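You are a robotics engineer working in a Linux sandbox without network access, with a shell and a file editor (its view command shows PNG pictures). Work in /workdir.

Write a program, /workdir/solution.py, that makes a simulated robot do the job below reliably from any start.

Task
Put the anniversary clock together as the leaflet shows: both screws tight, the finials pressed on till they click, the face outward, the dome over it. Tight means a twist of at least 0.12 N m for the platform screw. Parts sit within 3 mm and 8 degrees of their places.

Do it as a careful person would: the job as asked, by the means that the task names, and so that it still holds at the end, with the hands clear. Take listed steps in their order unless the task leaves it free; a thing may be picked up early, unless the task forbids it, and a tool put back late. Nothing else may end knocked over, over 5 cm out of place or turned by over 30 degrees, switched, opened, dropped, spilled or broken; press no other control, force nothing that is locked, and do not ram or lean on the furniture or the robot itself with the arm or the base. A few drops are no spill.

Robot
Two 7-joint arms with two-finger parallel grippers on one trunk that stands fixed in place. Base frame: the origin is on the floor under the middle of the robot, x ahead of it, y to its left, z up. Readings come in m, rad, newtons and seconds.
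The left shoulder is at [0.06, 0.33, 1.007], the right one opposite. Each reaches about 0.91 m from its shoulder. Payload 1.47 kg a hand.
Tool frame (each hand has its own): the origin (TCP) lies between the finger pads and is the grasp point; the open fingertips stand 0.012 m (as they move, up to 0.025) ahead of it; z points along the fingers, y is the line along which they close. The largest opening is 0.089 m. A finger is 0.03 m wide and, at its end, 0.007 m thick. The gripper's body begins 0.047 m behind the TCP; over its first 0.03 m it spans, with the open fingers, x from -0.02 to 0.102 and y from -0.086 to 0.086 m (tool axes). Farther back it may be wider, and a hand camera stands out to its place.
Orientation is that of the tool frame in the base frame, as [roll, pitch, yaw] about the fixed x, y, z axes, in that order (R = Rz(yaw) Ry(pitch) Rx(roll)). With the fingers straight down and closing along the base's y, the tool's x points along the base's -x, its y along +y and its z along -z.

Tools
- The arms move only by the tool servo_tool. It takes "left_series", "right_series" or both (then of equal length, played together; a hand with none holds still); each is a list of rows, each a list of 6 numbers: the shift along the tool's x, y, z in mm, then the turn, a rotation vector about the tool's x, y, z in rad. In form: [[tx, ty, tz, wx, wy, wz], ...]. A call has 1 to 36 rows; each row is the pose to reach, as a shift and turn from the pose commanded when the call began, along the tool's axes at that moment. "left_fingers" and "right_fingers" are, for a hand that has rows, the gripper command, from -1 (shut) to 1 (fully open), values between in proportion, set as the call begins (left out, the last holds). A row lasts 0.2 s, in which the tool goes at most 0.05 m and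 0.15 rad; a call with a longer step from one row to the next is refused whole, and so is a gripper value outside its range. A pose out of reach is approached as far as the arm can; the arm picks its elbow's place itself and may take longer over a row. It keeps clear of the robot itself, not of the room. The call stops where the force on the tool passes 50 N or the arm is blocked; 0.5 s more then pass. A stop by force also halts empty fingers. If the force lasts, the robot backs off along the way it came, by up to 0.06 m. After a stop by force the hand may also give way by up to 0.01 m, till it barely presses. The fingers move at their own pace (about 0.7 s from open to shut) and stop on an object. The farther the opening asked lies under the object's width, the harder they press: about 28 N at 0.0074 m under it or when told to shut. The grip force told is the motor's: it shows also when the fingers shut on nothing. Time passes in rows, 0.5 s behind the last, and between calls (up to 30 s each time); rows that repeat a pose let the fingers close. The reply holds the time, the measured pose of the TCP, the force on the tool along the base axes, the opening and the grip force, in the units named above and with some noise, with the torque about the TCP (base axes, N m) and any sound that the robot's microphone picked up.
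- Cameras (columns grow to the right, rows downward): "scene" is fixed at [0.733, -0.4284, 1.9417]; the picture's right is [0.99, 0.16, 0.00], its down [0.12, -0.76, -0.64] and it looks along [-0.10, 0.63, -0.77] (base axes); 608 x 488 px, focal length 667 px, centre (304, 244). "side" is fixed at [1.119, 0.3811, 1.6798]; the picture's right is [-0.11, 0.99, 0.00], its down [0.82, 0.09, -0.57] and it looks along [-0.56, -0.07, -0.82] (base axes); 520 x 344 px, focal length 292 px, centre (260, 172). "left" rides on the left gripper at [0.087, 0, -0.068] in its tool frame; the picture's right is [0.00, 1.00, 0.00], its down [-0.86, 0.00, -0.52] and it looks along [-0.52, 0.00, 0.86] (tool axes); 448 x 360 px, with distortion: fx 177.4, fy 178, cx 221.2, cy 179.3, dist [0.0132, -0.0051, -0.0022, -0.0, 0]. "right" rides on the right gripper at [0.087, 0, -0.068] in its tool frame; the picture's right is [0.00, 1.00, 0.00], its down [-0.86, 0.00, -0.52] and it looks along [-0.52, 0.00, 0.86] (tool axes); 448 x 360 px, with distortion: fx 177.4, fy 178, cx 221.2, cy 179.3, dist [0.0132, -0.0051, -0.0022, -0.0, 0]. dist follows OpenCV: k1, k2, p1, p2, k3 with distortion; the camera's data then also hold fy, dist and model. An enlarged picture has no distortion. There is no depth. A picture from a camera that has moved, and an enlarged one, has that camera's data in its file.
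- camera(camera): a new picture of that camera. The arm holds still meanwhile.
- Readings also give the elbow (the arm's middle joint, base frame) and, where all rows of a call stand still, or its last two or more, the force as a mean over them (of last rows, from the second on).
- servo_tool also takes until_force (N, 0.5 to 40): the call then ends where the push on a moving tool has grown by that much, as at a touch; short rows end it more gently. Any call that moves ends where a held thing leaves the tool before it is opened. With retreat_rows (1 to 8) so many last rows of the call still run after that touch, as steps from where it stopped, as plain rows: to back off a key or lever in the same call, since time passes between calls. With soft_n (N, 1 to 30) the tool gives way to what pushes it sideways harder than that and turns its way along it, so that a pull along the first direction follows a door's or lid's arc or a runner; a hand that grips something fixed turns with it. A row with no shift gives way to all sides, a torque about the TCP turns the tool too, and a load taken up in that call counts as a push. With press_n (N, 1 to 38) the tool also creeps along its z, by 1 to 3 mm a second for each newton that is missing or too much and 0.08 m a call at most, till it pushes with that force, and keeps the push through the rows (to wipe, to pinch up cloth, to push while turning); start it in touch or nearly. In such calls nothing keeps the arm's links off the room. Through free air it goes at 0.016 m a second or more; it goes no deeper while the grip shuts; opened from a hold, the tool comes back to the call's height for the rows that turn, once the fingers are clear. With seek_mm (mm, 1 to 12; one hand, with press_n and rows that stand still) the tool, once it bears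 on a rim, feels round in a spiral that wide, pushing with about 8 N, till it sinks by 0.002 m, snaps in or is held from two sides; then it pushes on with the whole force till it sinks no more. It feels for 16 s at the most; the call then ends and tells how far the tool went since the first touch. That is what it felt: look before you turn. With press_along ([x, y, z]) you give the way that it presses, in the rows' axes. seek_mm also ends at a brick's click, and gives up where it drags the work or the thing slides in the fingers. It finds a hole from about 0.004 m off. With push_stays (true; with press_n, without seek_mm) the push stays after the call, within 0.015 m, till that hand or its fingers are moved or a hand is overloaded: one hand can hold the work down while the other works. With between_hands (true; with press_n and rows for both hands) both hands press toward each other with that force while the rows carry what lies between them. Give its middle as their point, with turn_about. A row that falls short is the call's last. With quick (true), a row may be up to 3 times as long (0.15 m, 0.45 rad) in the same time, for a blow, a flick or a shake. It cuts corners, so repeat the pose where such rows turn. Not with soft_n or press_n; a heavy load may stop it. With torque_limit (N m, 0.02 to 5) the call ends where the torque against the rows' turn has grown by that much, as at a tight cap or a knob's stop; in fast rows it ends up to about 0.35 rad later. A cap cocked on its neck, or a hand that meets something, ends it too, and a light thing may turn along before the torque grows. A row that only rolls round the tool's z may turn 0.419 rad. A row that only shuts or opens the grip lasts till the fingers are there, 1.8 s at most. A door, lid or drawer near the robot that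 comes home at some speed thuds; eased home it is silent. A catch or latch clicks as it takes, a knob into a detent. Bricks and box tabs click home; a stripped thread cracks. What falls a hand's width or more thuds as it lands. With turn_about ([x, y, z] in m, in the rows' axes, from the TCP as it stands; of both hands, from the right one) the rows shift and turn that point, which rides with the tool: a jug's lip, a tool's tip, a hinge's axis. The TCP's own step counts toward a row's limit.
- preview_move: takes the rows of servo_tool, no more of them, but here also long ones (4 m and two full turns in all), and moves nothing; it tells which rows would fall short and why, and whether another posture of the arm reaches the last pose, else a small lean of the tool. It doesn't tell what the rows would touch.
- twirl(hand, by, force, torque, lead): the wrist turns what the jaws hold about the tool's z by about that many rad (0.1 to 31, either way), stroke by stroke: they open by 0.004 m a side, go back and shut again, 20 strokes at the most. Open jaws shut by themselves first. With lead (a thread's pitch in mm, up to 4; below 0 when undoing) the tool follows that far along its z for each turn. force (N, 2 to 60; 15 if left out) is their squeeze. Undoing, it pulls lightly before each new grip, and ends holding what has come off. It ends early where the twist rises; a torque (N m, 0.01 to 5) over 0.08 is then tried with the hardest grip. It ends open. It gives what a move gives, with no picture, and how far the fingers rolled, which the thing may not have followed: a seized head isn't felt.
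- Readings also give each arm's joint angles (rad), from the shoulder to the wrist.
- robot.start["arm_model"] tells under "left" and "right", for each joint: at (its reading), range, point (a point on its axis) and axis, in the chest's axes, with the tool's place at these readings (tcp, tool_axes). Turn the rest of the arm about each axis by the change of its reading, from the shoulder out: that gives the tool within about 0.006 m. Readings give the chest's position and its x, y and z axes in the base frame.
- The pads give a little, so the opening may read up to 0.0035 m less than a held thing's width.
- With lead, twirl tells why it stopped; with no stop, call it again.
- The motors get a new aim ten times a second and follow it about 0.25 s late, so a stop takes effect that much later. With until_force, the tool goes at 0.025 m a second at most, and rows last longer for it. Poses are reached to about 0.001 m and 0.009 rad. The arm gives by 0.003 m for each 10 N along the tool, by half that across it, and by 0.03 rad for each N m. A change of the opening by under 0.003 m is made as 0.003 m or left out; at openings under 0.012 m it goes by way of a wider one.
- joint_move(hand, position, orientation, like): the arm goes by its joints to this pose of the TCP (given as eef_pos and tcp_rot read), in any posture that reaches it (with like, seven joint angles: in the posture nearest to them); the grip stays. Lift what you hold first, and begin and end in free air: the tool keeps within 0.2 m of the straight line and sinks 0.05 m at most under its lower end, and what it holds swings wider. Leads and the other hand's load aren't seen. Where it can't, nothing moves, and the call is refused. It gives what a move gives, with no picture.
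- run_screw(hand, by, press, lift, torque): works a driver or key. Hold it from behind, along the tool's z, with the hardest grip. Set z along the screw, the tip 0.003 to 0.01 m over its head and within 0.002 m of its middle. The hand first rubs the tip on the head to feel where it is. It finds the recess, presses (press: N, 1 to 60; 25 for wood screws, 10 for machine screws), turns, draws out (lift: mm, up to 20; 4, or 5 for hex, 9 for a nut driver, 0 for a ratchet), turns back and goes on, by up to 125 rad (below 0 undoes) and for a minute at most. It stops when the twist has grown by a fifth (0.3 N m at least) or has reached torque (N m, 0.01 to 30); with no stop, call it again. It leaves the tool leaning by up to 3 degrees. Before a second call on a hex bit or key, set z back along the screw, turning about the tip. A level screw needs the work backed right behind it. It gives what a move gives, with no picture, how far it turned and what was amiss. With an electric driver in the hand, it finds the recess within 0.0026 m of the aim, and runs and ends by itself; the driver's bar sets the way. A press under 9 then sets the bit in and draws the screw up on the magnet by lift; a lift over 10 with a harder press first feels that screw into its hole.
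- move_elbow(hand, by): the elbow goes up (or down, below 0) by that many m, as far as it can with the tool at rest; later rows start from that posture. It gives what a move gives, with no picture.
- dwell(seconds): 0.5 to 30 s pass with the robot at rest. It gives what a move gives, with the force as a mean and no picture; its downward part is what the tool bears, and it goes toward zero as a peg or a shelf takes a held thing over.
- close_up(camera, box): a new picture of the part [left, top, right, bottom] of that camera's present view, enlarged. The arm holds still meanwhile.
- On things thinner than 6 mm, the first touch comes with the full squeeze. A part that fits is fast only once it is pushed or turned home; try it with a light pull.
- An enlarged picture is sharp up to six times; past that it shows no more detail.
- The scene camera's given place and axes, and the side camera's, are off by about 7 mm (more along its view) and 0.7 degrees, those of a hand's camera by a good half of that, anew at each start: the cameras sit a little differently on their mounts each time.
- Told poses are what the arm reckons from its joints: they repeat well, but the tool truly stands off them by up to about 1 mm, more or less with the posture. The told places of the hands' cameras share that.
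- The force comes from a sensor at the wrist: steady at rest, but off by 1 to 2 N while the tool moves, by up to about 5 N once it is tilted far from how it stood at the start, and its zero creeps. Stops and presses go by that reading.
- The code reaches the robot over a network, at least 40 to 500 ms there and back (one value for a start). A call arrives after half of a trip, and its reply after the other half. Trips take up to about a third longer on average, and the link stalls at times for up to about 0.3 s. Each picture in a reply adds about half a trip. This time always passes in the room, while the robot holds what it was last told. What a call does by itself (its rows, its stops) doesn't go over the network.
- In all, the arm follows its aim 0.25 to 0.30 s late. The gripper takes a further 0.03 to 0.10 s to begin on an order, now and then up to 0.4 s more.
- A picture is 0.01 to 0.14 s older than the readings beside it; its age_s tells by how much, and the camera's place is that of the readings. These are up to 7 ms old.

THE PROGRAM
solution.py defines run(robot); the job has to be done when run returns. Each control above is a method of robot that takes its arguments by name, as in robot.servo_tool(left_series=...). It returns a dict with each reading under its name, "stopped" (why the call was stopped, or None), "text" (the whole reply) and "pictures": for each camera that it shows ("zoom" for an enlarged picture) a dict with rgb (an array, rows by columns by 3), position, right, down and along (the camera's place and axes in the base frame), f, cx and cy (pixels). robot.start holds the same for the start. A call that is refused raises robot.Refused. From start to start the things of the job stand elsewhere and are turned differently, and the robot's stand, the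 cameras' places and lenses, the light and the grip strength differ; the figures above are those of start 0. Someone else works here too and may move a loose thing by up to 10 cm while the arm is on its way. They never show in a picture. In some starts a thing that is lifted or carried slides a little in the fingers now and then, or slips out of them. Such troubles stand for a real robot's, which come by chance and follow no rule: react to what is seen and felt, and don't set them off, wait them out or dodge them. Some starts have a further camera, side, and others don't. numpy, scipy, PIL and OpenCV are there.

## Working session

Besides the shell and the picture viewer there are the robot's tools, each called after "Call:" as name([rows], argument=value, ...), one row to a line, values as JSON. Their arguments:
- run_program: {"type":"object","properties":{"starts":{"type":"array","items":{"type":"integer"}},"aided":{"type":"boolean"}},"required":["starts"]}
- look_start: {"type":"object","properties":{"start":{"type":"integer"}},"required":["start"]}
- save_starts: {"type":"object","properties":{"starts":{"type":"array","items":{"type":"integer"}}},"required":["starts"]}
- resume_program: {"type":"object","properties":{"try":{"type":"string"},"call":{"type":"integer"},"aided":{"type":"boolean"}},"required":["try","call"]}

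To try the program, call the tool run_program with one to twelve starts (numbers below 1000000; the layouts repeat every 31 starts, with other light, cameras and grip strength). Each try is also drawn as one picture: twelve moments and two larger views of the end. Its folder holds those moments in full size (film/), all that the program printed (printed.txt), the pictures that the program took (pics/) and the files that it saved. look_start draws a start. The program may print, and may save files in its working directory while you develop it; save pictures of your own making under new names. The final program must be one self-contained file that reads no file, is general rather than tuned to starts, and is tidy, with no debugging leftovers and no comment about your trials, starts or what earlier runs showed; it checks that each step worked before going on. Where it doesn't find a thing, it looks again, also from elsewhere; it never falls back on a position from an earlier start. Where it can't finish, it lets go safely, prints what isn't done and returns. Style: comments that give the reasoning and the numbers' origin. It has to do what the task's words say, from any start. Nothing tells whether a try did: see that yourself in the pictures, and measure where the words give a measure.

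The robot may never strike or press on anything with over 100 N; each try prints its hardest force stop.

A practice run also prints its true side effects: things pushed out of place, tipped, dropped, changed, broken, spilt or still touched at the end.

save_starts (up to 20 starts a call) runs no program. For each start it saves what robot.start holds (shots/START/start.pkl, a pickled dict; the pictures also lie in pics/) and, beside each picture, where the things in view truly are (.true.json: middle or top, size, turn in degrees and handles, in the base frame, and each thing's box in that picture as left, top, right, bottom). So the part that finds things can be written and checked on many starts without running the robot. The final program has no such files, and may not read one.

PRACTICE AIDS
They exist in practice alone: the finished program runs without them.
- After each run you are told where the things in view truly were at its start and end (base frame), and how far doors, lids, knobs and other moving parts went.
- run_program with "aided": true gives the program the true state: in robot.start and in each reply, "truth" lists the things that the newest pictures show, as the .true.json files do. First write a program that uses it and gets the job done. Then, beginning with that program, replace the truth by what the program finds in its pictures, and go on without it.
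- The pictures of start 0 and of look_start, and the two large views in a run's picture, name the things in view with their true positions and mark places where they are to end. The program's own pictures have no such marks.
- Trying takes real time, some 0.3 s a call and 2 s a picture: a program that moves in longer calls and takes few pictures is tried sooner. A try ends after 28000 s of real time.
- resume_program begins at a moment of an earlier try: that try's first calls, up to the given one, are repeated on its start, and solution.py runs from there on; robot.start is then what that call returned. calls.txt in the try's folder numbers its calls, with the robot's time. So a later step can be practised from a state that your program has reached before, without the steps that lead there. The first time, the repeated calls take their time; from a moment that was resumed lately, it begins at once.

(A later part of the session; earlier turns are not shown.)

```bash
cd /workdir/runs/004_start1; cut -c1-420 printed.txt | head -70; cat calls.txt | cut -c1-150 | head -8; python3 - <<'E'
import cv2, numpy as np
a=[cv2.imread(f'{n}.png') for n in ['base0','base1','base2']]
cv2.imwrite('/tmp/a.png',np.hstack(a))
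E
```

```text
go right 4 err [ 0.4 -0.3  0.5] [-0.0036 -0.001   0.0004] None [] t 1.4 real 0.8
go left 7 err [-0.4  0.3 -1.5] [ 0.0004 -0.     -0.0004] None [] t 4.3 real 1.5
t: 4.3
left_eef_pos: [0.5754, 0.0303, 0.9195]
left_tcp_rot: [3.142, 0.0, 3.142]
left_force: [0.0, 0.3, -0.1]
left_ft_torque: [-0.04, -0.01, -0.01]
left_gripper_width: 0.0889
left_finger_force: 0.0
left_joint angles: [0.674, 0.471, -0.183, 1.555, 0.093, 1.124, -2.672]
left_elbow: [0.206, 0.226, 1.245]
right_eef_pos: [0.4397, -0.3002, 1.0499]
right_tcp_rot: [-3.142, 0.002, 3.141]
right_force: [0.4, -0.4, -0.1]
right_ft_torque: [0.06, 0.06, 0.0]
right_gripper_width: 0.0889
right_finger_force: 0.1
right_joint angles: [1.285, -0.644, -0.906, 2.11, -0.496, 1.477, -2.602]
right_elbow: [0.0568, -0.4861, 1.2611]
left joints allow a turn about the tool's z of: [0.349, -6.109]
chest position: [-0.0002, -0.0, 1.0071]
chest axes: [[1.0, 0.0, 0.0], [0.0, 1.0, 0.0], [0.0, 0.0, 1.0]]
go left 1 err [ 1.2 -0.3  1.8] [ 0.0004 -0.     -0.0004] None [] t 5.9 real 0.9
go left 1 err [-0.8  0.5 -0.1] [ 0.0004 -0.     -0.0004] None [] t 6.8 real 0.6
zoom base0 (358, 448, 3) 515.4 real 0.5
zoom base1 (358, 448, 3) 1060.7 real 0.4
0.5440218448638916 taken
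go left 6 err [ 0.85  0.15 -0.3 ] [ 0.0004 -0.     -0.0026] None [] t 9.2 real 0.9
go left 1 err [-0.56 -0.29 -0.3 ] [-0.0006  0.002   0.0004] None [] t 10.1 real 0.4
zoom base2 (358, 448, 3) 507.3 real 0.5
t: 11.4
left_eef_pos: [0.5755, 0.0302, 0.9183]
left_tcp_rot: [3.141, -0.002, -2.342]
left_force: [-0.2, 0.2, 0.1]
left_mean force: [-0.24, 0.09, 0.05]
left_ft_torque: [-0.02, -0.02, -0.01]
left_gripper_width: 0.0889
left_finger_force: 0.3
left_joint angles: [0.785, 0.485, -0.325, 1.555, 0.168, 1.129, -1.92]
left_elbow: [0.2, 0.2141, 1.243]
right_eef_pos: [0.4397, -0.3002, 1.0499]
right_tcp_rot: [-3.142, 0.002, 3.141]
right_force: [0.3, -0.7, 0.0]
right_mean force: [0.54, -0.54, -0.13]
right_ft_torque: [0.1, 0.05, 0.01]
right_gripper_width: 0.0889
right_finger_force: 0.1
right_joint angles: [1.285, -0.644, -0.906, 2.11, -0.496, 1.477, -2.602]
right_elbow: [0.0568, -0.4861, 1.2611]
chest position: [-0.0002, -0.0, 1.0071]
chest axes: [[1.0, 0.0, 0.0], [0.0, 1.0, 0.0], [0.0, 0.0, 1.0]]
{'stopped': None, 'text': 'every row is in reach', 'every row is in reach': '', 'truth': [{'name': 'clock base', 'centre': [0.605, 0.03, 0.788], 'size': [0.142, 0.142, 0.096], 'yaw': 75.0, 'tilt': 0, 'foot_top_z': [0.74, 0.836]}, {'name': 'pendulum', 'centre': [0.699, 0.225, 0.771], 'size': [0.043, 0.043, 0.063], 'yaw': -103.0, 'tilt': 0, 'foot_top_z': [0.74, 0.803]}, {'name': 'pendulum weight', 'centre': [0.554, 0.4
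go left 1 err [0.14 0.43 0.4 ] [-0.0006 -0.      0.0004] None [] t 13.0 real 0.6
0.0668
0.0668 0.1
go left 1 err [0.07 0.07 0.  ] [-0.0036 -0.007   0.0004] None [] t 15.5 real 0.8
0.0441
0.0441 0.1
go left 1 err [0.07 0.21 0.2 ] [0.0016 0.     0.0004] None [] t 17.5 real 0.6
0.022
0.022 0.0
go left 1 err [-0.    0.14  0.1 ] [0.0016 0.     0.0004] None [] t 20.0 real 0.6
0.008
0.008 0.0
go left 1 err [-0.    0.14  0.  ] [0.0016 0.     0.0004] None [] t 22.0 real 0.5
0.0
0.0 22.5
1 1.4 s servo_tool
2 4.3 s servo_tool
3 5.9 s servo_tool
4 6.8 s servo_tool
5 6.9 s close_up
6 7.1 s close_up
7 7.3 s camera
8 9.2 s servo_tool
```

View /tmp/a.png

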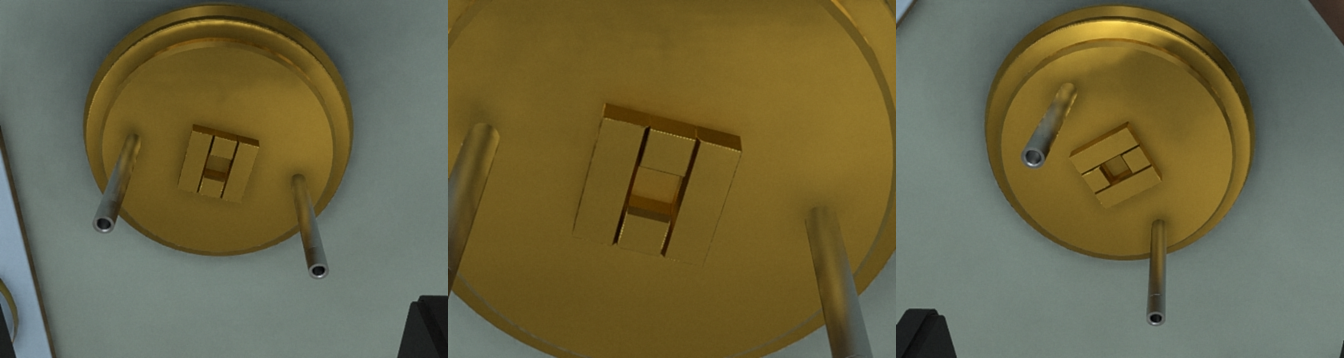

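```bash
cd /workdir; cat > dev/x0.py <<'E'
import cv2, numpy as np, time, pickle
from scipy.spatial.transform import Rotation as Rot
np.set_printoptions(suppress=True,linewidth=200,precision=4)
def T_of(r,h):
    T=np.eye(4); T[:3,:3]=Rot.from_euler('xyz',r[h+'_tcp_rot']).as_matrix(); T[:3,3]=r[h+'_eef_pos']; return T
def pose(p,yaw=0,tilt=0,roll=0):
    # yaw: direction the camera looks towards; tilt>0: fingers point outward (camera up)
    T=np.eye(4); T[:3,:3]=(Rot.from_euler('z',yaw)*Rot.from_euler('y',-tilt)*Rot.from_euler('x',roll)).as_matrix()@np.diag([-1,1,-1]); T[:3,3]=p; return T
def err(T,M):
    E=np.linalg.inv(T)@M
    return np.r_[E[:3,3]*1000,Rot.from_matrix(E[:3,:3]).as_rotvec()*1000].round(2)
class B:
    def __init__(s,robot):
        s.r=robot; s.last=robot.start; s.n=0; s.cmd={h:T_of(s.last,h) for h in('left','right')}; s.quiet=False
    def go(s,h,T,fing=None,step=0.045,hold=1,**kw):
        D=np.linalg.inv(s.cmd[h])@T
        t=D[:3,3]; w=Rot.from_matrix(D[:3,:3]).as_rotvec()
        n=int(max(1,np.ceil(np.linalg.norm(t)/step),np.ceil(np.linalg.norm(w)/0.14)))
        rows=[list(map(float,np.r_[t*1000,w]*min(1,(i+1)/n))) for i in range(n+hold)]
        a={h+'_series':rows}
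        if fing is not None: a[h+'_fingers']=fing
        t0=time.time()
        s.last=s.r.servo_tool(**a,**kw)
        s.cmd[h]=T if not s.last['stopped'] else T_of(s.last,h)
        if not s.quiet or s.last['stopped']: print('go',h,n,'err',err(T,T_of(s.last,h)),s.last['stopped'],'t',s.last['t'],'w',s.last[h+'_gripper_width'],s.last[h+'_force'])
        return s.last
    def zoom(s,h,P,size,name):
        T=T_of(s.last,h); c=s.r.start['pictures'][h]
        q=np.linalg.inv(T)@np.r_[P,1]; q=q[:3]-[0.087,0,-0.068]
        x,y,z=q[1],q@[-0.8567,0,-0.5157],q@[-0.5157,0,0.8567]
        u,v=c['cx']+c['f']*x/z,c['cy']+c['f']*y/z; w=max(size*c['f']/z/2,30)
        u=np.clip(u,w*1.244,448-w*1.244); v=np.clip(v,w,360-w)
        r=s.r.close_up(camera=h,box=[int(u-w*1.244),int(v-w),int(u+w*1.244),int(v+w)])
        p=r['pictures']['zoom']; p['T']=T; p['truth']=r.get('truth'); p['hand']=h; p['q']=s.last[h+'_joint angles']; p['w']=s.last[h+'_gripper_width']; p['Ts']={k:T_of(s.last,k) for k in s.cmd}
        pickle.dump(p,open(name+'.pkl','wb')); cv2.imwrite(name+'.png',p['rgb'][:,:,::-1])
        return p
    def look(s,h,P,dist,yaw,tilt,size,name,roll=0):
        # put P on the camera's axis at that distance
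        T=pose([0,0,0],yaw,tilt,roll); T[:3,3]=P-T[:3,:3]@(np.array([0.087,0,-0.068])+dist*np.array([-0.5157,0,0.8567]))
        s.go(h,T,hold=3); return s.zoom(h,P,size,name)
E
cat dev/x0.py > solution.py; cat >> solution.py <<'E'
def run(robot):
    b=B(robot)
    tr={}
    for t in robot.start['truth']: tr.setdefault(t['name'],[]).append(t)
    b.go('right',pose([0.44,-0.30,1.05]))
    base=np.array(tr['clock base'][0]['centre'])
    T=pose(base+[-0.03,0,0.13])
    r=b.go('left',T,hold=0)
    for i in range(5):
        b.last=robot.dwell(seconds=0.5); p=robot.camera(camera='left')['pictures']['left']; print(err(T,T_of(b.last,'left')),p['position'],p['right'],p['down'])
    for d in [0.2,0.4,0.6,0.8,1.0,0.8,0.6,0.4,0.2,0]:
        b.go('left',pose(base+[-0.03+d/1000,0,0.13]),hold=2)
    for d in [0.2,0.4,0.6,0.8,1.0,0.8,0.6,0.4,0.2,0]:
        b.go('left',pose(base+[-0.03,d/1000,0.13]),hold=2)
    for d in [10,0,-10,0]:
        b.go('left',pose(base+[-0.03,d/1000,0.13]),hold=2)
    k=0
    for yaw,tilt,roll in [(0,0,0),(0.8,0,0),(1.6,0,0),(2.4,0,0),(3.1,0,0),(1.6,0.4,0),(0.8,-0.4,0),(0,-0.4,0),(0,0.4,0),(0,0,0.4),(0,0,-0.4)]:
        b.look('left',base+[0,0,0.01],0.24,yaw,tilt,0.15,'cal%02d'%k,roll); k+=1
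    T=pose([0.86,0.1,0.90],0.0,0.5)
    T=pose([0.70,0.12,0.93],0.0,0.3)
    for i,(f,w) in enumerate([(1,.0445),(0,.022),(-0.8,0.004),(-1,0)]):
        b.go('left',T,f,hold=5)
        for sg in (1,-1):
            b.zoom('left',(T@[0,sg*w,0,1])[:3],0.03,'fing%d%d'%(i,sg>0))
        cv2.imwrite('full%d.png'%i,robot.camera(camera='left')['pictures']['left']['rgb'][:,:,::-1])
E
cat > dev/mont.py <<'E'
import sys,cv2,numpy as np,glob
# usage: mont.py ncol scale files...
n=int(sys.argv[1]); sc=float(sys.argv[2]); fs=sys.argv[3:]
ims=[cv2.imread(f) for f in fs]; h,w=ims[0].shape[:2]; h=int(h*sc); w=int(w*sc)
out=[]
for f,i in zip(fs,ims):
    s=min(w/i.shape[1],h/i.shape[0]); j=cv2.resize(i,None,fx=s,fy=s,interpolation=cv2.INTER_AREA if s<1 else cv2.INTER_CUBIC)[:h,:w]
    c=np.zeros((h,w,3),np.uint8); c[:j.shape[0],:j.shape[1]]=j
    cv2.putText(c,f.split('/')[-1][:-4],(3,12),0,0.42,(255,0,255),1); out.append(c)
while len(out)%n: out.append(np.zeros((h,w,3),np.uint8))
cv2.imwrite('/tmp/a.png',np.vstack([np.hstack(out[i:i+n]) for i in range(0,len(out),n)]))
E
```

```text
(no output)
```

Call:
run_program(starts=[1])

```text
start 1: the program crashed; ended at 0 s after 0 calls; force stops 0; side effects: none; picture: runs/005_start1/film.png
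truly, at the start (base frame, m): clock base middle [0.605, 0.03, 0.788], turned 75.0 degrees; pendulum middle [0.699, 0.225, 0.771], turned -103.0 degrees; pendulum weight middle [0.554, 0.402, 0.756], turned 38.0 degrees; pendulum weight middle [0.556, 0.458, 0.756], turned -72.0 degrees; pendulum weight middle [0.644, 0.371, 0.756], turned -66.0 degrees; pendulum weight middle [0.685, 0.451, 0.756], turned -96.0 degrees; pillar middle [0.66, 0.48, 0.781], turned -90.0 degrees; pillar middle [0.66, 0.42, 0.781], turned -90.0 degrees; platform middle [0.751, 0.485, 0.762], turned -68.0 degrees; clock movement middle [0.659, -0.34, 0.769], turned 31.0 degrees; clock face middle [0.765, 0.315, 0.776], turned -90.0 degrees; clear dome middle [0.721, -0.163, 0.845], turned -113.0 degrees; platform screw middle [0.58, -0.229, 0.752], turned 109.0 degrees; platform screw middle [0.539, -0.291, 0.744], turned 162.0 degrees; finial middle [0.8, -0.317, 0.754], turned -61.0 degrees; finial middle [0.868, -0.168, 0.746], turned 114.0 degrees
truly, at the end (base frame, m): clock base middle [0.605, 0.03, 0.788], turned 75.0 degrees; pendulum middle [0.699, 0.225, 0.771], turned -103.0 degrees; pendulum weight middle [0.554, 0.402, 0.756], turned 38.0 degrees; pendulum weight middle [0.556, 0.458, 0.756], turned -72.0 degrees; pendulum weight middle [0.644, 0.371, 0.756], turned -66.0 degrees; pendulum weight middle [0.685, 0.451, 0.756], turned -96.0 degrees; pillar middle [0.66, 0.48, 0.781], turned -90.0 degrees; pillar middle [0.66, 0.42, 0.781], turned -90.0 degrees; platform middle [0.751, 0.485, 0.762], turned -68.0 degrees; clock movement middle [0.659, -0.34, 0.769], turned 31.0 degrees; clock face middle [0.765, 0.315, 0.776], turned -90.0 degrees; clear dome middle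 [0.721, -0.163, 0.845], turned -113.0 degrees; platform screw middle [0.58, -0.229, 0.752], turned 109.0 degrees; platform screw middle [0.539, -0.291, 0.744], turned 162.0 degrees; finial middle [0.8, -0.317, 0.754], turned -61.0 degrees; finial middle [0.868, -0.168, 0.746], turned 114.0 degrees
Traceback (most recent call last):
  File "solution.py", line 44, in run
    for t in robot.start['truth']: tr.setdefault(t['name'],[]).append(t)
             ~~~~~~~~~~~^^^^^^^^^
KeyError: 'truth'
```

Call:
run_program(starts=[1], aided=true)

```text
start 1: the program ran to its end; ended at 81 s after 74 calls; force stops 0; side effects: none; picture: runs/006_start1/film.png
truly, at the start (base frame, m): clock base middle [0.605, 0.03, 0.788], turned 75.0 degrees; pendulum middle [0.699, 0.225, 0.771], turned -103.0 degrees; pendulum weight middle [0.554, 0.402, 0.756], turned 38.0 degrees; pendulum weight middle [0.556, 0.458, 0.756], turned -72.0 degrees; pendulum weight middle [0.644, 0.371, 0.756], turned -66.0 degrees; pendulum weight middle [0.685, 0.451, 0.756], turned -96.0 degrees; pillar middle [0.66, 0.48, 0.781], turned -90.0 degrees; pillar middle [0.66, 0.42, 0.781], turned -90.0 degrees; platform middle [0.751, 0.485, 0.762], turned -68.0 degrees; clock movement middle [0.659, -0.34, 0.769], turned 31.0 degrees; clock face middle [0.765, 0.315, 0.776], turned -90.0 degrees; clear dome middle [0.721, -0.163, 0.845], turned -113.0 degrees; platform screw middle [0.58, -0.229, 0.752], turned 109.0 degrees; platform screw middle [0.539, -0.291, 0.744], turned 162.0 degrees; finial middle [0.8, -0.317, 0.754], turned -61.0 degrees; finial middle [0.868, -0.168, 0.746], turned 114.0 degrees
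truly, at the end (base frame, m): clock base middle [0.605, 0.03, 0.788], turned 75.0 degrees; pendulum middle [0.699, 0.225, 0.771], turned -103.0 degrees; pendulum weight middle [0.554, 0.402, 0.756], turned 38.0 degrees; pendulum weight middle [0.556, 0.458, 0.756], turned -72.0 degrees; pendulum weight middle [0.644, 0.371, 0.756], turned -66.0 degrees; pendulum weight middle [0.685, 0.451, 0.756], turned -96.0 degrees; pillar middle [0.66, 0.48, 0.781], turned -90.0 degrees; pillar middle [0.66, 0.42, 0.781], turned -90.0 degrees; platform middle [0.751, 0.485, 0.762], turned -68.0 degrees; clock movement middle [0.659, -0.34, 0.769], turned 31.0 degrees; clock face middle [0.765, 0.315, 0.776], turned -90.0 degrees; clear dome middle [0.721, -0.163, 0.845], turned -113.0 degrees; platform screw middle [0.58, -0.229, 0.752], turned 109.0 degrees; platform screw middle [0.539, -0.291, 0.744], turned 162.0 degrees; finial middle [0.8, -0.317, 0.754], turned -61.0 degrees; finial middle [0.868, -0.168, 0.746], turned 114.0 degrees
 0.0889 [-0.2, 0.0, 0.0]
go left 1 err [ 0.4   0.2   0.6   0.41 -0.   -0.41] None t 28.2 w 0.0889 [-0.2, 0.2, -0.2]
go left 1 err [ 0.4  -0.1   0.7   0.41 -0.   -0.41] None t 29.4 w 0.0889 [-0.2, 0.2, -0.3]
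go left 1 err [ 0.4   0.1   0.7   0.41 -0.   -0.41] None t 30.7 w 0.0889 [-0.2, 0.3, -0.3]
go left 1 err [ 0.4   0.3   0.7   0.41 -0.   -0.41] None t 32.0 w 0.0889 [-0.1, 0.2, -0.2]
go left 1 err [ 0.4  -0.4   0.9   0.41 -0.   -0.41] None t 33.2 w 0.0889 [-0.3, 0.0, 0.0]
go left 1 err [ 0.4  -0.2   0.9   0.41 -0.   -0.41] None t 34.5 w 0.0889 [-0.4, 0.0, -0.1]
go left 1 err [ 0.4   0.    0.9   0.41 -0.   -0.41] None t 35.8 w 0.0889 [-0.3, 0.0, -0.2]
go left 1 err [ 0.5  -0.4   0.9   0.41 -0.   -0.41] None t 37.0 w 0.0889 [-0.1, 0.1, -0.1]
go left 1 err [ 0.2   0.    0.6   0.41 -0.   -0.41] None t 38.3 w 0.0889 [-0.1, 0.3, -0.5]
go left 1 err [ 0.6  -0.1   0.3   0.41 -0.   -0.41] None t 39.6 w 0.0889 [-0.1, 0.2, -0.2]
go left 1 err [ 0.4  -0.5   0.5   0.41 -0.   -0.41] None t 40.8 w 0.0889 [-0.2, 0.2, 0.0]
go left 1 err [ 0.83 -0.1   0.21  0.41 -0.   -0.41] None t 42.3 w 0.0889 [-0.4, 0.5, -0.1]
go left 6 err [ 0.28  0.26  0.11 -0.41  2.    2.41] None t 45.0 w 0.0889 [-0.2, 0.0, -0.1]
go left 6 err [ 0.34  0.28  0.21 -0.4   2.   -2.59] None t 47.6 w 0.0889 [-0.1, 0.2, -0.1]
go left 6 err [ 0.08  0.69  0.11 -1.59 -0.    1.41] None t 50.3 w 0.0889 [-0.4, -0.1, 0.0]
go left 6 err [-0.53  0.09  0.41 -3.59 -2.    2.4 ] None t 53.0 w 0.0889 [-0.1, 0.1, 0.0]
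go left 12 err [ -48.57  -19.64    6.99 -161.87  172.99 -800.84] None t 55.1 w 0.0889 [0.1, 0.5, -0.1]
go left 8 err [  19.56   63.44   17.24  528.66    7.3  -645.54] None t 58.4 w 0.0889 [0.2, 0.4, 0.0]
go left 6 err [  48.98   35.1    26.21  466.85 -167.88 -673.18] None t 61.1 w 0.0889 [0.1, 0.3, 0.2]
go left 6 err [  19.42  -45.      6.26 -154.53 -167.13 -806.43] None t 63.7 w 0.0889 [0.1, 0.2, -0.3]
go left 5 err [  -2.87    9.16    1.42  172.09  156.75 -800.81] None t 66.2 w 0.0889 [0.0, 0.1, -0.2]
go left 6 err [  71.33  -13.59   28.16  170.28 -468.05 -672.24] None t 68.9 w 0.0889 [-0.2, 0.2, -0.2]
go left 4 err [ 138.82   60.    -24.62  -70.86 -166.16 -818.15] None t 71.8 w 0.0889 [-0.2, -0.3, -0.3]
go left 1 err [ 138.67   59.9   -24.79  -76.24 -171.19 -815.69] None t 74.6 w 0.0444 [0.1, -0.4, -0.2]
go left 1 err [ 138.67   59.9   -24.79  -76.24 -171.19 -815.69] None t 77.5 w 0.0088 [0.1, -0.4, -0.3]
go left 1 err [ 138.67   59.9   -24.79  -76.24 -171.19 -815.69] None t 80.1 w 0.0 [0.2, -0.4, -0.2]
```

```bash
cd /workdir/runs/006_start1; cut -c1-200 printed.txt | head -20; python3 ../../dev/mont.py 4 1 fing*.png full*.png
```

```text
go right 4 err [ 0.5  -0.4   0.3  -0.41 -2.    0.59] None t 1.8 w 0.0889 [0.3, -0.4, -0.1]
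go left 7 err [-0.3  -0.2   0.3  -1.59  2.   -0.41] None t 3.9 w 0.0889 [0.0, 0.1, 0.2]
[ 0.5  -0.1   0.7   0.41 -0.   -0.41] [0.4879 0.0298 0.9849] [0.0005 1.     0.0003] [ 0.8559 -0.0006  0.5171]
[ 0.5  -0.1   0.7   0.41 -0.   -0.41] [0.4879 0.0298 0.9848] [0.0005 1.     0.0004] [ 0.856  -0.0006  0.517 ]
[ 0.5  -0.1   0.7   0.41 -0.   -0.41] [0.4879 0.0298 0.9848] [0.0005 1.     0.0003] [ 0.856  -0.0006  0.517 ]
[ 0.5  -0.1   0.7   0.41 -0.   -0.41] [0.4879 0.0298 0.9848] [0.0006 1.     0.0004] [ 0.856  -0.0007  0.517 ]
[ 0.5  -0.1   0.7   0.41 -0.   -0.41] [0.4879 0.0298 0.9848] [0.0006 1.     0.0003] [ 0.856  -0.0007  0.517 ]
go left 1 err [ 0.7  -0.1   0.7   0.41 -0.   -0.41] None t 11.7 w 0.0889 [0.0, 0.5, -0.1]
go left 1 err [ 0.9  -0.1   0.7   0.41 -0.   -0.41] None t 13.0 w 0.0889 [0.0, 0.4, -0.1]
go left 1 err [ 1.1  -0.1   0.7   0.41 -0.   -0.41] None t 14.2 w 0.0889 [0.1, 0.5, -0.2]
go left 1 err [ 0.1  -0.2   0.9   0.41 -0.   -0.41] None t 15.5 w 0.0889 [-0.2, 0.3, 0.0]
go left 1 err [ 0.3  -0.2   0.8   0.41 -0.   -0.41] None t 16.8 w 0.0889 [-0.2, 0.3, 0.0]
go left 1 err [ 0.1  -0.2   0.8   0.41 -0.   -0.41] None t 18.1 w 0.0889 [-0.1, 0.2, 0.0]
go left 1 err [-0.1  -0.2   0.8   0.41 -0.   -0.41] None t 19.3 w 0.0889 [-0.2, 0.3, 0.0]
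go left 1 err [-0.3  -0.2   0.8   0.41 -0.   -0.41] None t 20.6 w 0.0889 [-0.2, 0.3, 0.0]
go left 1 err [ 0.6   0.1   0.5   0.41 -0.   -0.41] None t 21.9 w 0.0889 [0.0, 0.0, 0.0]
go left 1 err [ 0.4   0.1   0.5   0.41 -0.   -0.41] None t 23.1 w 0.0889 [-0.2, 0.0, 0.0]
go left 1 err [ 0.4  -0.1   0.5   0.41 -0.   -0.41] None t 24.4 w 0.0889 [-0.3, 0.0, -0.1]
go left 1 err [ 0.4  -0.2   0.5   0.41 -0.   -0.41] None t 25.6 w 0.0889 [-0.1, 0.0, 0.1]
go left 1 err [ 0.4  -0.5   0.5   0.41 -0.   -0.41] None t 26.9 w 0.0889 [-0.2, 0.0, 0.0]
```

View /tmp/a.png

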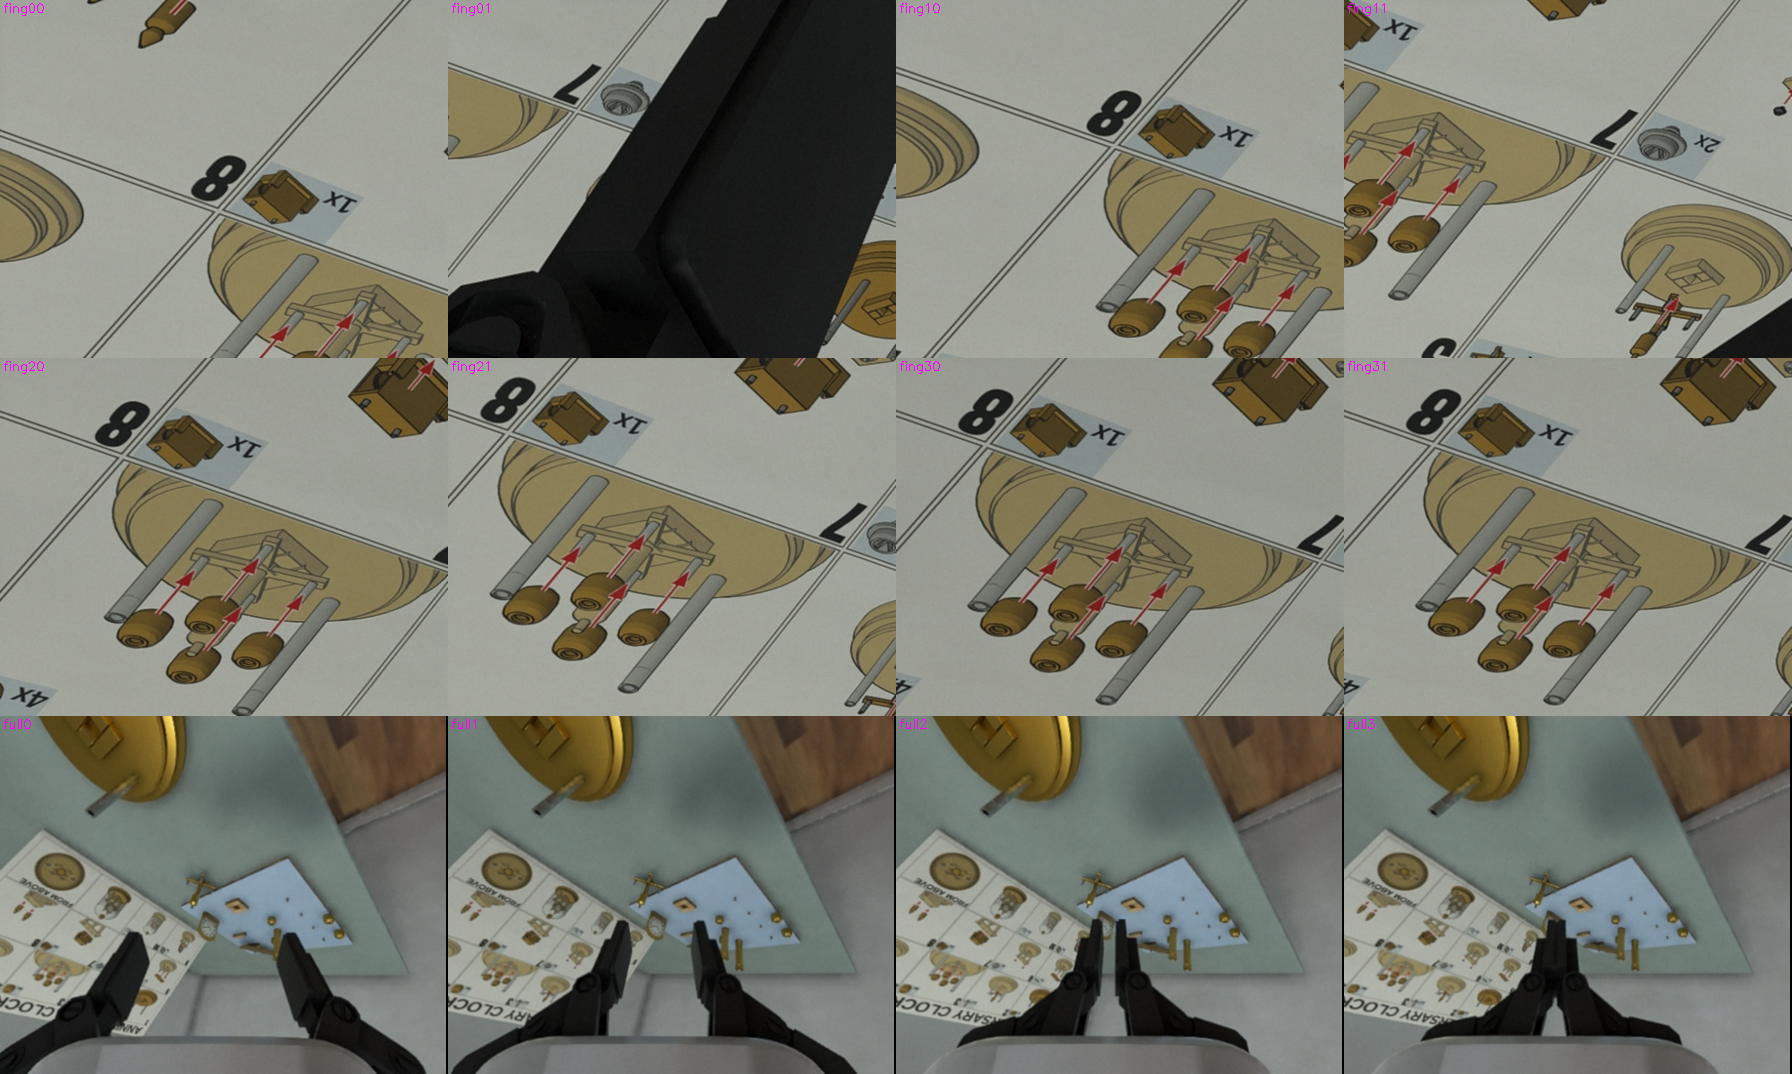

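```bash
cd /workdir
grep -n "" runs/006_start1/calls.txt | sed -n 46,54p
cat dev/x0.py > solution.py; cat >> solution.py <<'E'
def run(robot):
    b=B(robot)
    print(robot.start['text'])
    base=np.array([0.605,0.03,0.788])
    try: b.look('left',base+[0,0,0.01],0.24,1.6,0.4,0.15,'x')
    finally: print(b.last['text'])
E
```

```text
46:46 53.1 s close_up
47:47 55.1 s servo_tool
48:48 55.2 s close_up
49:49 58.4 s servo_tool
50:50 58.5 s close_up
51:51 61.1 s servo_tool
52:52 61.2 s close_up
53:53 63.7 s servo_tool
54:54 63.9 s close_up
```

Call:
resume_program(try="runs/006_start1", call=45, aided=true)

```text
start 1: the program crashed; ended at 55 s after 1 calls; force stops 0; side effects: none; picture: runs/007_start1/film.png
truly, at the start (base frame, m): clock base middle [0.605, 0.03, 0.788], turned 75.0 degrees; pendulum middle [0.699, 0.225, 0.771], turned -103.0 degrees; pendulum weight middle [0.554, 0.402, 0.756], turned 38.0 degrees; pendulum weight middle [0.556, 0.458, 0.756], turned -72.0 degrees; pendulum weight middle [0.644, 0.371, 0.756], turned -66.0 degrees; pendulum weight middle [0.685, 0.451, 0.756], turned -96.0 degrees; pillar middle [0.66, 0.48, 0.781], turned -90.0 degrees; pillar middle [0.66, 0.42, 0.781], turned -90.0 degrees; platform middle [0.751, 0.485, 0.762], turned -68.0 degrees; clock movement middle [0.659, -0.34, 0.769], turned 31.0 degrees; clock face middle [0.765, 0.315, 0.776], turned -90.0 degrees; clear dome middle [0.721, -0.163, 0.845], turned -113.0 degrees; platform screw middle [0.58, -0.229, 0.752], turned 109.0 degrees; platform screw middle [0.539, -0.291, 0.744], turned 162.0 degrees; finial middle [0.8, -0.317, 0.754], turned -61.0 degrees; finial middle [0.868, -0.168, 0.746], turned 114.0 degrees
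truly, at the end (base frame, m): clock base middle [0.605, 0.03, 0.788], turned 75.0 degrees; pendulum middle [0.699, 0.225, 0.771], turned -103.0 degrees; pendulum weight middle [0.554, 0.402, 0.756], turned 38.0 degrees; pendulum weight middle [0.556, 0.458, 0.756], turned -72.0 degrees; pendulum weight middle [0.644, 0.371, 0.756], turned -66.0 degrees; pendulum weight middle [0.685, 0.451, 0.756], turned -96.0 degrees; pillar middle [0.66, 0.48, 0.781], turned -90.0 degrees; pillar middle [0.66, 0.42, 0.781], turned -90.0 degrees; platform middle [0.751, 0.485, 0.762], turned -68.0 degrees; clock movement middle [0.659, -0.34, 0.769], turned 31.0 degrees; clock face middle [0.765, 0.315, 0.776], turned -90.0 degrees; clear dome middle [0.721, -0.163, 0.845], turned -113.0 degrees; platform screw middle [0.58, -0.229, 0.752], turned 109.0 degrees; platform screw middle [0.539, -0.291, 0.744], turned 162.0 degrees; finial middle [0.8, -0.317, 0.754], turned -61.0 degrees; finial middle [0.868, -0.168, 0.746], turned 114.0 degrees
0.002, -0.043]
left_force: [-0.1, 0.1, 0.0]
left_mean force: [-0.03, 0.19, -0.05]
left_ft_torque: [-0.01, -0.02, 0.0]
left_gripper_width: 0.0889
left_finger_force: 0.0
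left_joint angles: [0.864, 0.791, -0.667, 1.129, 0.469, 1.367, 0.211]
left_elbow: [0.2389, 0.1711, 1.184]
right_eef_pos: [0.4398, -0.3, 1.05]
right_tcp_rot: [-3.142, 0.002, 3.141]
right_force: [0.0, -0.2, -0.3]
right_mean force: [0.1, -0.31, -0.11]
right_ft_torque: [0.04, 0.02, 0.0]
right_gripper_width: 0.0889
right_finger_force: 0.0
right_joint angles: [1.286, -0.646, -0.908, 2.11, -0.496, 1.477, -2.602]
right_elbow: [0.057, -0.486, 1.261]
left joints allow a turn about the tool's z of: [3.491, -2.967]
chest position: [-0.0002, -0.0, 1.0071]
chest axes: [[1.0, 0.0, 0.0], [0.0, 1.0, 0.0], [0.0, 0.0, 1.0]]
go left 12 err [ -48.4   -19.23    6.16 -161.09  174.86 -801.18] None t 55.0 w 0.0889 [0.0, 0.6, -0.1]
t: 55.0
left_eef_pos: [0.6254, -0.0099, 0.9236]
left_tcp_rot: [-3.061, 0.18, -0.714]
left_force: [0.0, 0.6, -0.1]
left_ft_torque: [-0.07, 0.01, 0.0]
left_gripper_width: 0.0889
left_finger_force: 0.1
left_joint angles: [0.651, 1.185, -0.452, 0.318, 0.3, 1.827, -0.229]
left_elbow: [0.3041, 0.1729, 1.074]
left hand out of reach, approached as far as the arm can: row 6 (row 6: the arm is stretched; short by 0.005 m and 0.07 rad)
right_eef_pos: [0.4397, -0.3002, 1.05]
right_tcp_rot: [-3.142, 0.002, 3.141]
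right_force: [-0.2, -0.4, -0.1]
right_ft_torque: [0.05, -0.03, 0.02]
right_gripper_width: 0.0889
right_finger_force: 0.0
right_joint angles: [1.285, -0.646, -0.906, 2.112, -0.497, 1.477, -2.602]
right_elbow: [0.057, -0.4861, 1.2599]
left joints allow a turn about the tool's z of: [2.793, -3.316]
chest position: [-0.0002, -0.0, 1.0071]
chest axes: [[1.0, 0.0, 0.0], [0.0, 1.0, 0.0], [0.0, 0.0, 1.0]]
Traceback (most recent call last):
  File "solution.py", line 45, in run
    try: b.look('left',base+[0,0,0.01],0.24,1.6,0.4,0.15,'x')
         ~~~~~~^^^^^^^^^^^^^^^^^^^^^^^^^^^^^^^^^^^^^^^^^^^^^^
  File "solution.py", line 40, in look
    s.go(h,T,hold=3); return s.zoom(h,P,size,name)
                             ~~~~~~^^^^^^^^^^^^^^^
  File "solution.py", line 28, in zoom
    T=T_of(s.last,h); c=s.r.start['pictures'][h]
                        ~~~~~~~~~~~~~~~~~~~~~^^^
KeyError: 'left'
```

```bash
cd /workdir
cat > dev/x0.py <<'E'
import cv2, numpy as np, time, pickle
from scipy.spatial.transform import Rotation as Rot
np.set_printoptions(suppress=True,linewidth=200,precision=4)
SH={'left':np.array([.06,.33,1.007]),'right':np.array([.06,-.33,1.007])}
def unit(v): v=np.asarray(v,float); return v/np.linalg.norm(v)
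def T_of(r,h):
    T=np.eye(4); T[:3,:3]=Rot.from_euler('xyz',r[h+'_tcp_rot']).as_matrix(); T[:3,3]=r[h+'_eef_pos']; return T
def pose(p,yaw=0,tilt=0,roll=0):
    # yaw: direction of tool x (camera side); tilt>0: camera up, fingers point to the camera side
    T=np.eye(4); T[:3,:3]=(Rot.from_euler('z',yaw)*Rot.from_euler('y',-tilt)*Rot.from_euler('x',roll)).as_matrix()@np.diag([1,-1,-1]); T[:3,3]=p; return T
def frame(p,z,x):
    z=unit(z); x=unit(x-z*(z@x)); T=np.eye(4); T[:3,:3]=np.c_[x,np.cross(z,x),z]; T[:3,3]=p; return T
def tr(x=0,y=0,z=0):
    T=np.eye(4); T[:3,3]=x,y,z; return T
def err(T,M):
    E=np.linalg.inv(T)@M
    return np.r_[E[:3,3]*1000,Rot.from_matrix(E[:3,:3]).as_rotvec()*1000].round(2)
def ref_u(h,p,z):
    v=p-SH[h]; a=unit([v[0],v[1],0]); r=np.cross([0,0,-1.],z); s=np.linalg.norm(r)
    return Rot.from_rotvec(r/max(s,1e-9)*np.arctan2(s,-z[2])).apply(a)
def wrist(h,T):
    z=T[:3,2]; P=T[:3,3]-.247*z; v=P-SH[h]; u=unit(v-z*(z@v)); W=P-.076*u
    u=ref_u(h,P,z)
    return np.linalg.norm(W-SH[h]),np.arctan2(np.cross(u,T[:3,0])@z,u@T[:3,0])
def between(h,A,B):
    pa,pb=wrist(h,A)[1],wrist(h,B)[1]; r=np.cross(A[:3,2],B[:3,2]); s=np.linalg.norm(r); ang=np.arctan2(s,A[:3,2]@B[:3,2])
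    n=int(max(1,np.ceil(np.linalg.norm(A[:3,3]-B[:3,3])/.04),np.ceil((ang+abs(pa-pb)+2.5*np.linalg.norm(A[:3,3]-B[:3,3]))/.135)))
    out=[]
    for i in range(1,n+1):
        f=i/n; p=A[:3,3]*(1-f)+B[:3,3]*f; z=Rot.from_rotvec(r/max(s,1e-9)*ang*f).apply(A[:3,2]); u=ref_u(h,p-.247*z,z)
        out.append(frame(p,z,Rot.from_rotvec(z*(pa+(pb-pa)*f)).apply(u)))
    return out
class B:
    def __init__(s,robot):
        s.r=robot; s.last=robot.start; s.n=0; s.cmd={h:T_of(s.last,h) for h in('left','right')}; s.quiet=True
        s.tr={}
        for t in robot.start.get('truth',[]): s.tr.setdefault(t['name'].split()[-1],[]).append(t)
    def go(s,h,*Ts,fing=None,hold=1,**kw):
        P=[]; A=s.cmd[h]
        for T in Ts: P+=between(h,A,T); A=T
        P+=[A]*hold
        while P:
            Q,P=P[:36],P[36:]; I=np.linalg.inv(s.cmd[h])
            a={h+'_series':[list(map(float,np.r_[(I@T)[:3,3]*1000,Rot.from_matrix((I@T)[:3,:3]).as_rotvec()])) for T in Q[:]]}
            k=len(Q)
            for i,row in enumerate(a[h+'_series']):
                if np.linalg.norm(row[3:])>2.8: k=i; break
            P=Q[k:]+P; Q=Q[:k]; a[h+'_series']=a[h+'_series'][:k]
            if fing is not None: a[h+'_fingers']=float(np.clip(fing/.0445-1,-1,1))
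            s.last=s.r.servo_tool(**a,**kw)
            odd=[k+': '+str(v) for k,v in s.last.items() if 'reach' in k or 'sound' in k or 'heard' in k]
            if s.last['stopped'] or any('reach' in o for o in odd): s.cmd[h]=T_of(s.last,h); P=[]
            else: s.cmd[h]=Q[-1]
            if not s.quiet or s.last['stopped'] or odd: print('go',h,'err',err(A,T_of(s.last,h)),s.last['stopped'],odd,'t',s.last['t'],'w',s.last[h+'_gripper_width'],s.last[h+'_force'])
        return s.last
    def over(s,h,T,z=1.02,**kw):
        A=s.cmd[h].copy(); A[2,3]=max(A[2,3],z); C=T.copy(); C[2,3]=max(C[2,3],z)
        return s.go(h,A,C,T,**kw)
    def zoom(s,h,P,size,name):
        T=T_of(s.last,h)
        q=np.linalg.inv(T)@np.r_[P,1]; q=q[:3]-[0.087,0,-0.068]
        x,y,z=q[1],q@[-0.8567,0,-0.5157],q@[-0.5157,0,0.8567]
        u,v=222+177.4*x/z,180+177.4*y/z; w=min(max(size*177.4/z/2,30),179)
        u=np.clip(u,w*1.244,448-w*1.244); v=np.clip(v,w,360-w)
        r=s.r.close_up(camera=h,box=[int(u-w*1.244),int(v-w),int(u+w*1.244),int(v+w)])
        p=r['pictures']['zoom']; p['T']=T; p['truth']=r.get('truth'); p['hand']=h; p['q']=s.last[h+'_joint angles']; p['w']=s.last[h+'_gripper_width']; p['Ts']={k:T_of(s.last,k) for k in s.cmd}; p['ws']={k:s.last[k+'_gripper_width'] for k in s.cmd}
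        pickle.dump(p,open(name+'.pkl','wb')); cv2.imwrite(name+'.png',p['rgb'][:,:,::-1])
        return p
    def eye(s,P,dist,yaw,tilt,roll=0):
        T=pose([0,0,0],yaw,tilt,roll); T[:3,3]=P-T[:3,:3]@(np.array([0.087,0,-0.068])+dist*np.array([-0.5157,0,0.8567])); return T
    def look(s,h,P,dist,yaw,tilt,size,name,roll=0,z=0):
        T=s.eye(P,dist,yaw,tilt,roll); d,psi=wrist(h,T)
        if d>.635 or abs(psi)>2.95: print('skip',name,d,psi); return
        s.over(h,T,z,hold=3); return s.zoom(h,P,size,name)
E
cat dev/x0.py > solution.py; cat >> solution.py <<'E'
def run(robot):
    b=B(robot); C=lambda n,i=0: np.array(b.tr[n][i]['centre'])
    b.go('right',pose([0.44,-0.35,1.08],0.5)); b.go('left',pose([0.44,0.35,1.08],-0.5))
    for h,sg in (('left',1),('right',-1)):
        # fingers against the table
        T=pose([0.80,sg*0.1,1.0],0,0.5)
        T=pose([0.62,sg*0.15,1.02],-sg*0.3,0.5)
        for i,w in enumerate([.089,.044,.012,0]):
            b.go(h,T,fing=w,hold=5)
            for s in ((1,-1) if i<2 else (1,)):
                b.zoom(h,(b.cmd[h]@[0,s*w/2*(i<2),0.005,1])[:3],0.03,'fing%s%d%d'%(h[0],i,s>0))
        b.go(h,T,fing=.089)
        k=0
        for yaw,tilt,roll in [(0,0.3,0),(0.8,0,0),(1.6,0,0),(2.3,0,0),(-.8,0,0),(-1.6,0,0),(-2.3,0,0),(0,0.6,0),(0,.3,0.4),(0,.3,-0.4)]:
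            b.look(h,C('base')+[0,0,0.01],0.27,yaw-sg*.5,tilt,0.15,'cal%s%02d'%(h[0],k),roll); k+=1
        b.over(h,pose([0.44,sg*0.35,1.08],-sg*0.5))
    b.look('left',np.array([.68,.39,.748]),0.36,0,0.5,0.36,'boardl',z=1.02)
    b.look('right',np.array([.68,-.22,.748]),0.42,0,0.5,0.40,'boardr',z=1.04)
    for n,i,sz in [('pendulum',0,.08),('weight',2,.03),('pillar',1,.08),('platform',0,.11),('face',0,.07)]:
        for k,(yaw,tilt,roll) in enumerate([(0,.5,0),(1.5,0,0.4),(-1.5,0,-0.4),(2.6,-0.3,0),(1.5,-0.2,0.5)]):
            b.look('left',C(n,i),0.20,yaw,tilt,sz,'%s%d'%(n,k),roll,z=0.88)
    b.over('left',pose([0.44,0.35,1.08],-0.5))
    for n,P,sz,d in [('screw',C('screw',1),.02,.16),('movement',np.array([.659,-.34,.769]),.07,.2),('finial',np.array([.8,-.317,.754]),.04,.18)]:
        for k,(yaw,tilt,roll) in enumerate([(0,.5,0),(0,0,0),(-1.5,0,-0.4),(-2.6,-0.3,0),(-1.5,-0.2,-0.5)]):
            b.look('right',P,d,yaw,tilt,sz,'%s%d'%(n,k),roll,z=1.0)
    b.over('right',pose([0.44,-0.35,1.08],0.5))
E
```

```text
(no output)
```

Call:
run_program(starts=[1], aided=true)

```text
start 1: the program ran to its end; ended at 275 s after 112 calls; force stops 0; side effects: none; picture: runs/008_start1/film.png
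truly, at the start (base frame, m): clock base middle [0.605, 0.03, 0.788], turned 75.0 degrees; pendulum middle [0.699, 0.225, 0.771], turned -103.0 degrees; pendulum weight middle [0.554, 0.402, 0.756], turned 38.0 degrees; pendulum weight middle [0.556, 0.458, 0.756], turned -72.0 degrees; pendulum weight middle [0.644, 0.371, 0.756], turned -66.0 degrees; pendulum weight middle [0.685, 0.451, 0.756], turned -96.0 degrees; pillar middle [0.66, 0.48, 0.781], turned -90.0 degrees; pillar middle [0.66, 0.42, 0.781], turned -90.0 degrees; platform middle [0.751, 0.485, 0.762], turned -68.0 degrees; clock movement middle [0.659, -0.34, 0.769], turned 31.0 degrees; clock face middle [0.765, 0.315, 0.776], turned -90.0 degrees; clear dome middle [0.721, -0.163, 0.845], turned -113.0 degrees; platform screw middle [0.58, -0.229, 0.752], turned 109.0 degrees; platform screw middle [0.539, -0.291, 0.744], turned 162.0 degrees; finial middle [0.8, -0.317, 0.754], turned -61.0 degrees; finial middle [0.868, -0.168, 0.746], turned 114.0 degrees
truly, at the end (base frame, m): clock base middle [0.605, 0.03, 0.788], turned 75.0 degrees; pendulum middle [0.699, 0.225, 0.771], turned -103.0 degrees; pendulum weight middle [0.554, 0.402, 0.756], turned 38.0 degrees; pendulum weight middle [0.556, 0.458, 0.756], turned -72.0 degrees; pendulum weight middle [0.644, 0.371, 0.756], turned -66.0 degrees; pendulum weight middle [0.685, 0.451, 0.756], turned -96.0 degrees; pillar middle [0.66, 0.48, 0.781], turned -90.0 degrees; pillar middle [0.66, 0.42, 0.781], turned -90.0 degrees; platform middle [0.751, 0.485, 0.762], turned -68.0 degrees; clock movement middle [0.659, -0.34, 0.769], turned 31.0 degrees; clock face middle [0.765, 0.315, 0.776], turned -90.0 degrees; clear dome middle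 [0.721, -0.163, 0.845], turned -113.0 degrees; platform screw middle [0.58, -0.229, 0.752], turned 109.0 degrees; platform screw middle [0.539, -0.291, 0.744], turned 162.0 degrees; finial middle [0.8, -0.317, 0.754], turned -61.0 degrees; finial middle [0.868, -0.168, 0.746], turned 114.0 degrees
skip calr01 0.6494065137314556 -0.6667613983221393
skip calr04 0.6437698874723734 0.8249759847110577
skip pendulum1 0.7218582627227256 -1.6262856661819416
skip pendulum2 0.7231898674314143 1.3573970786200042
skip pendulum4 0.7528790323034239 -1.4982083548905651
skip weight1 0.6604340814312336 -1.4343055916739278
skip weight2 0.6598694039831374 1.5478691795716655
skip weight4 0.7039580500623777 -1.3098722647623227
skip pillar1 0.684872661645022 -1.3699124283596336
skip pillar2 0.6836939592361857 1.6128497026968405
skip pillar4 0.7313243901422185 -1.2510906995632682
skip platform1 0.7806386153976282 -1.3074814338933698
skip platform2 0.778771284289122 1.6774728523907754
skip platform4 0.8312238426239213 -1.1996247552968318
skip face1 0.7817040435910285 -1.5101525031905614
skip face2 0.7818815049247415 1.4745385794436856
skip face4 0.820185534204465 -1.39208225416188
skip movement2 0.6760608007021887 1.4776615087175726
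skip movement4 0.71660465292248 1.3521467088321382
skip finial1 0.6747233898753694 0.017428574092124834
skip finial2 0.8043211765406324 1.518814045055735
skip finial4 0.8416447252825965 1.405270540019396
```

```bash
cd /workdir/runs/008_start1; python3 ../../dev/mont.py 4 1 pendulum?.png weight?.png pillar?.png platform?.png face?.png screw?.png movement?.png finial?.png
```

```text
(no output)
```

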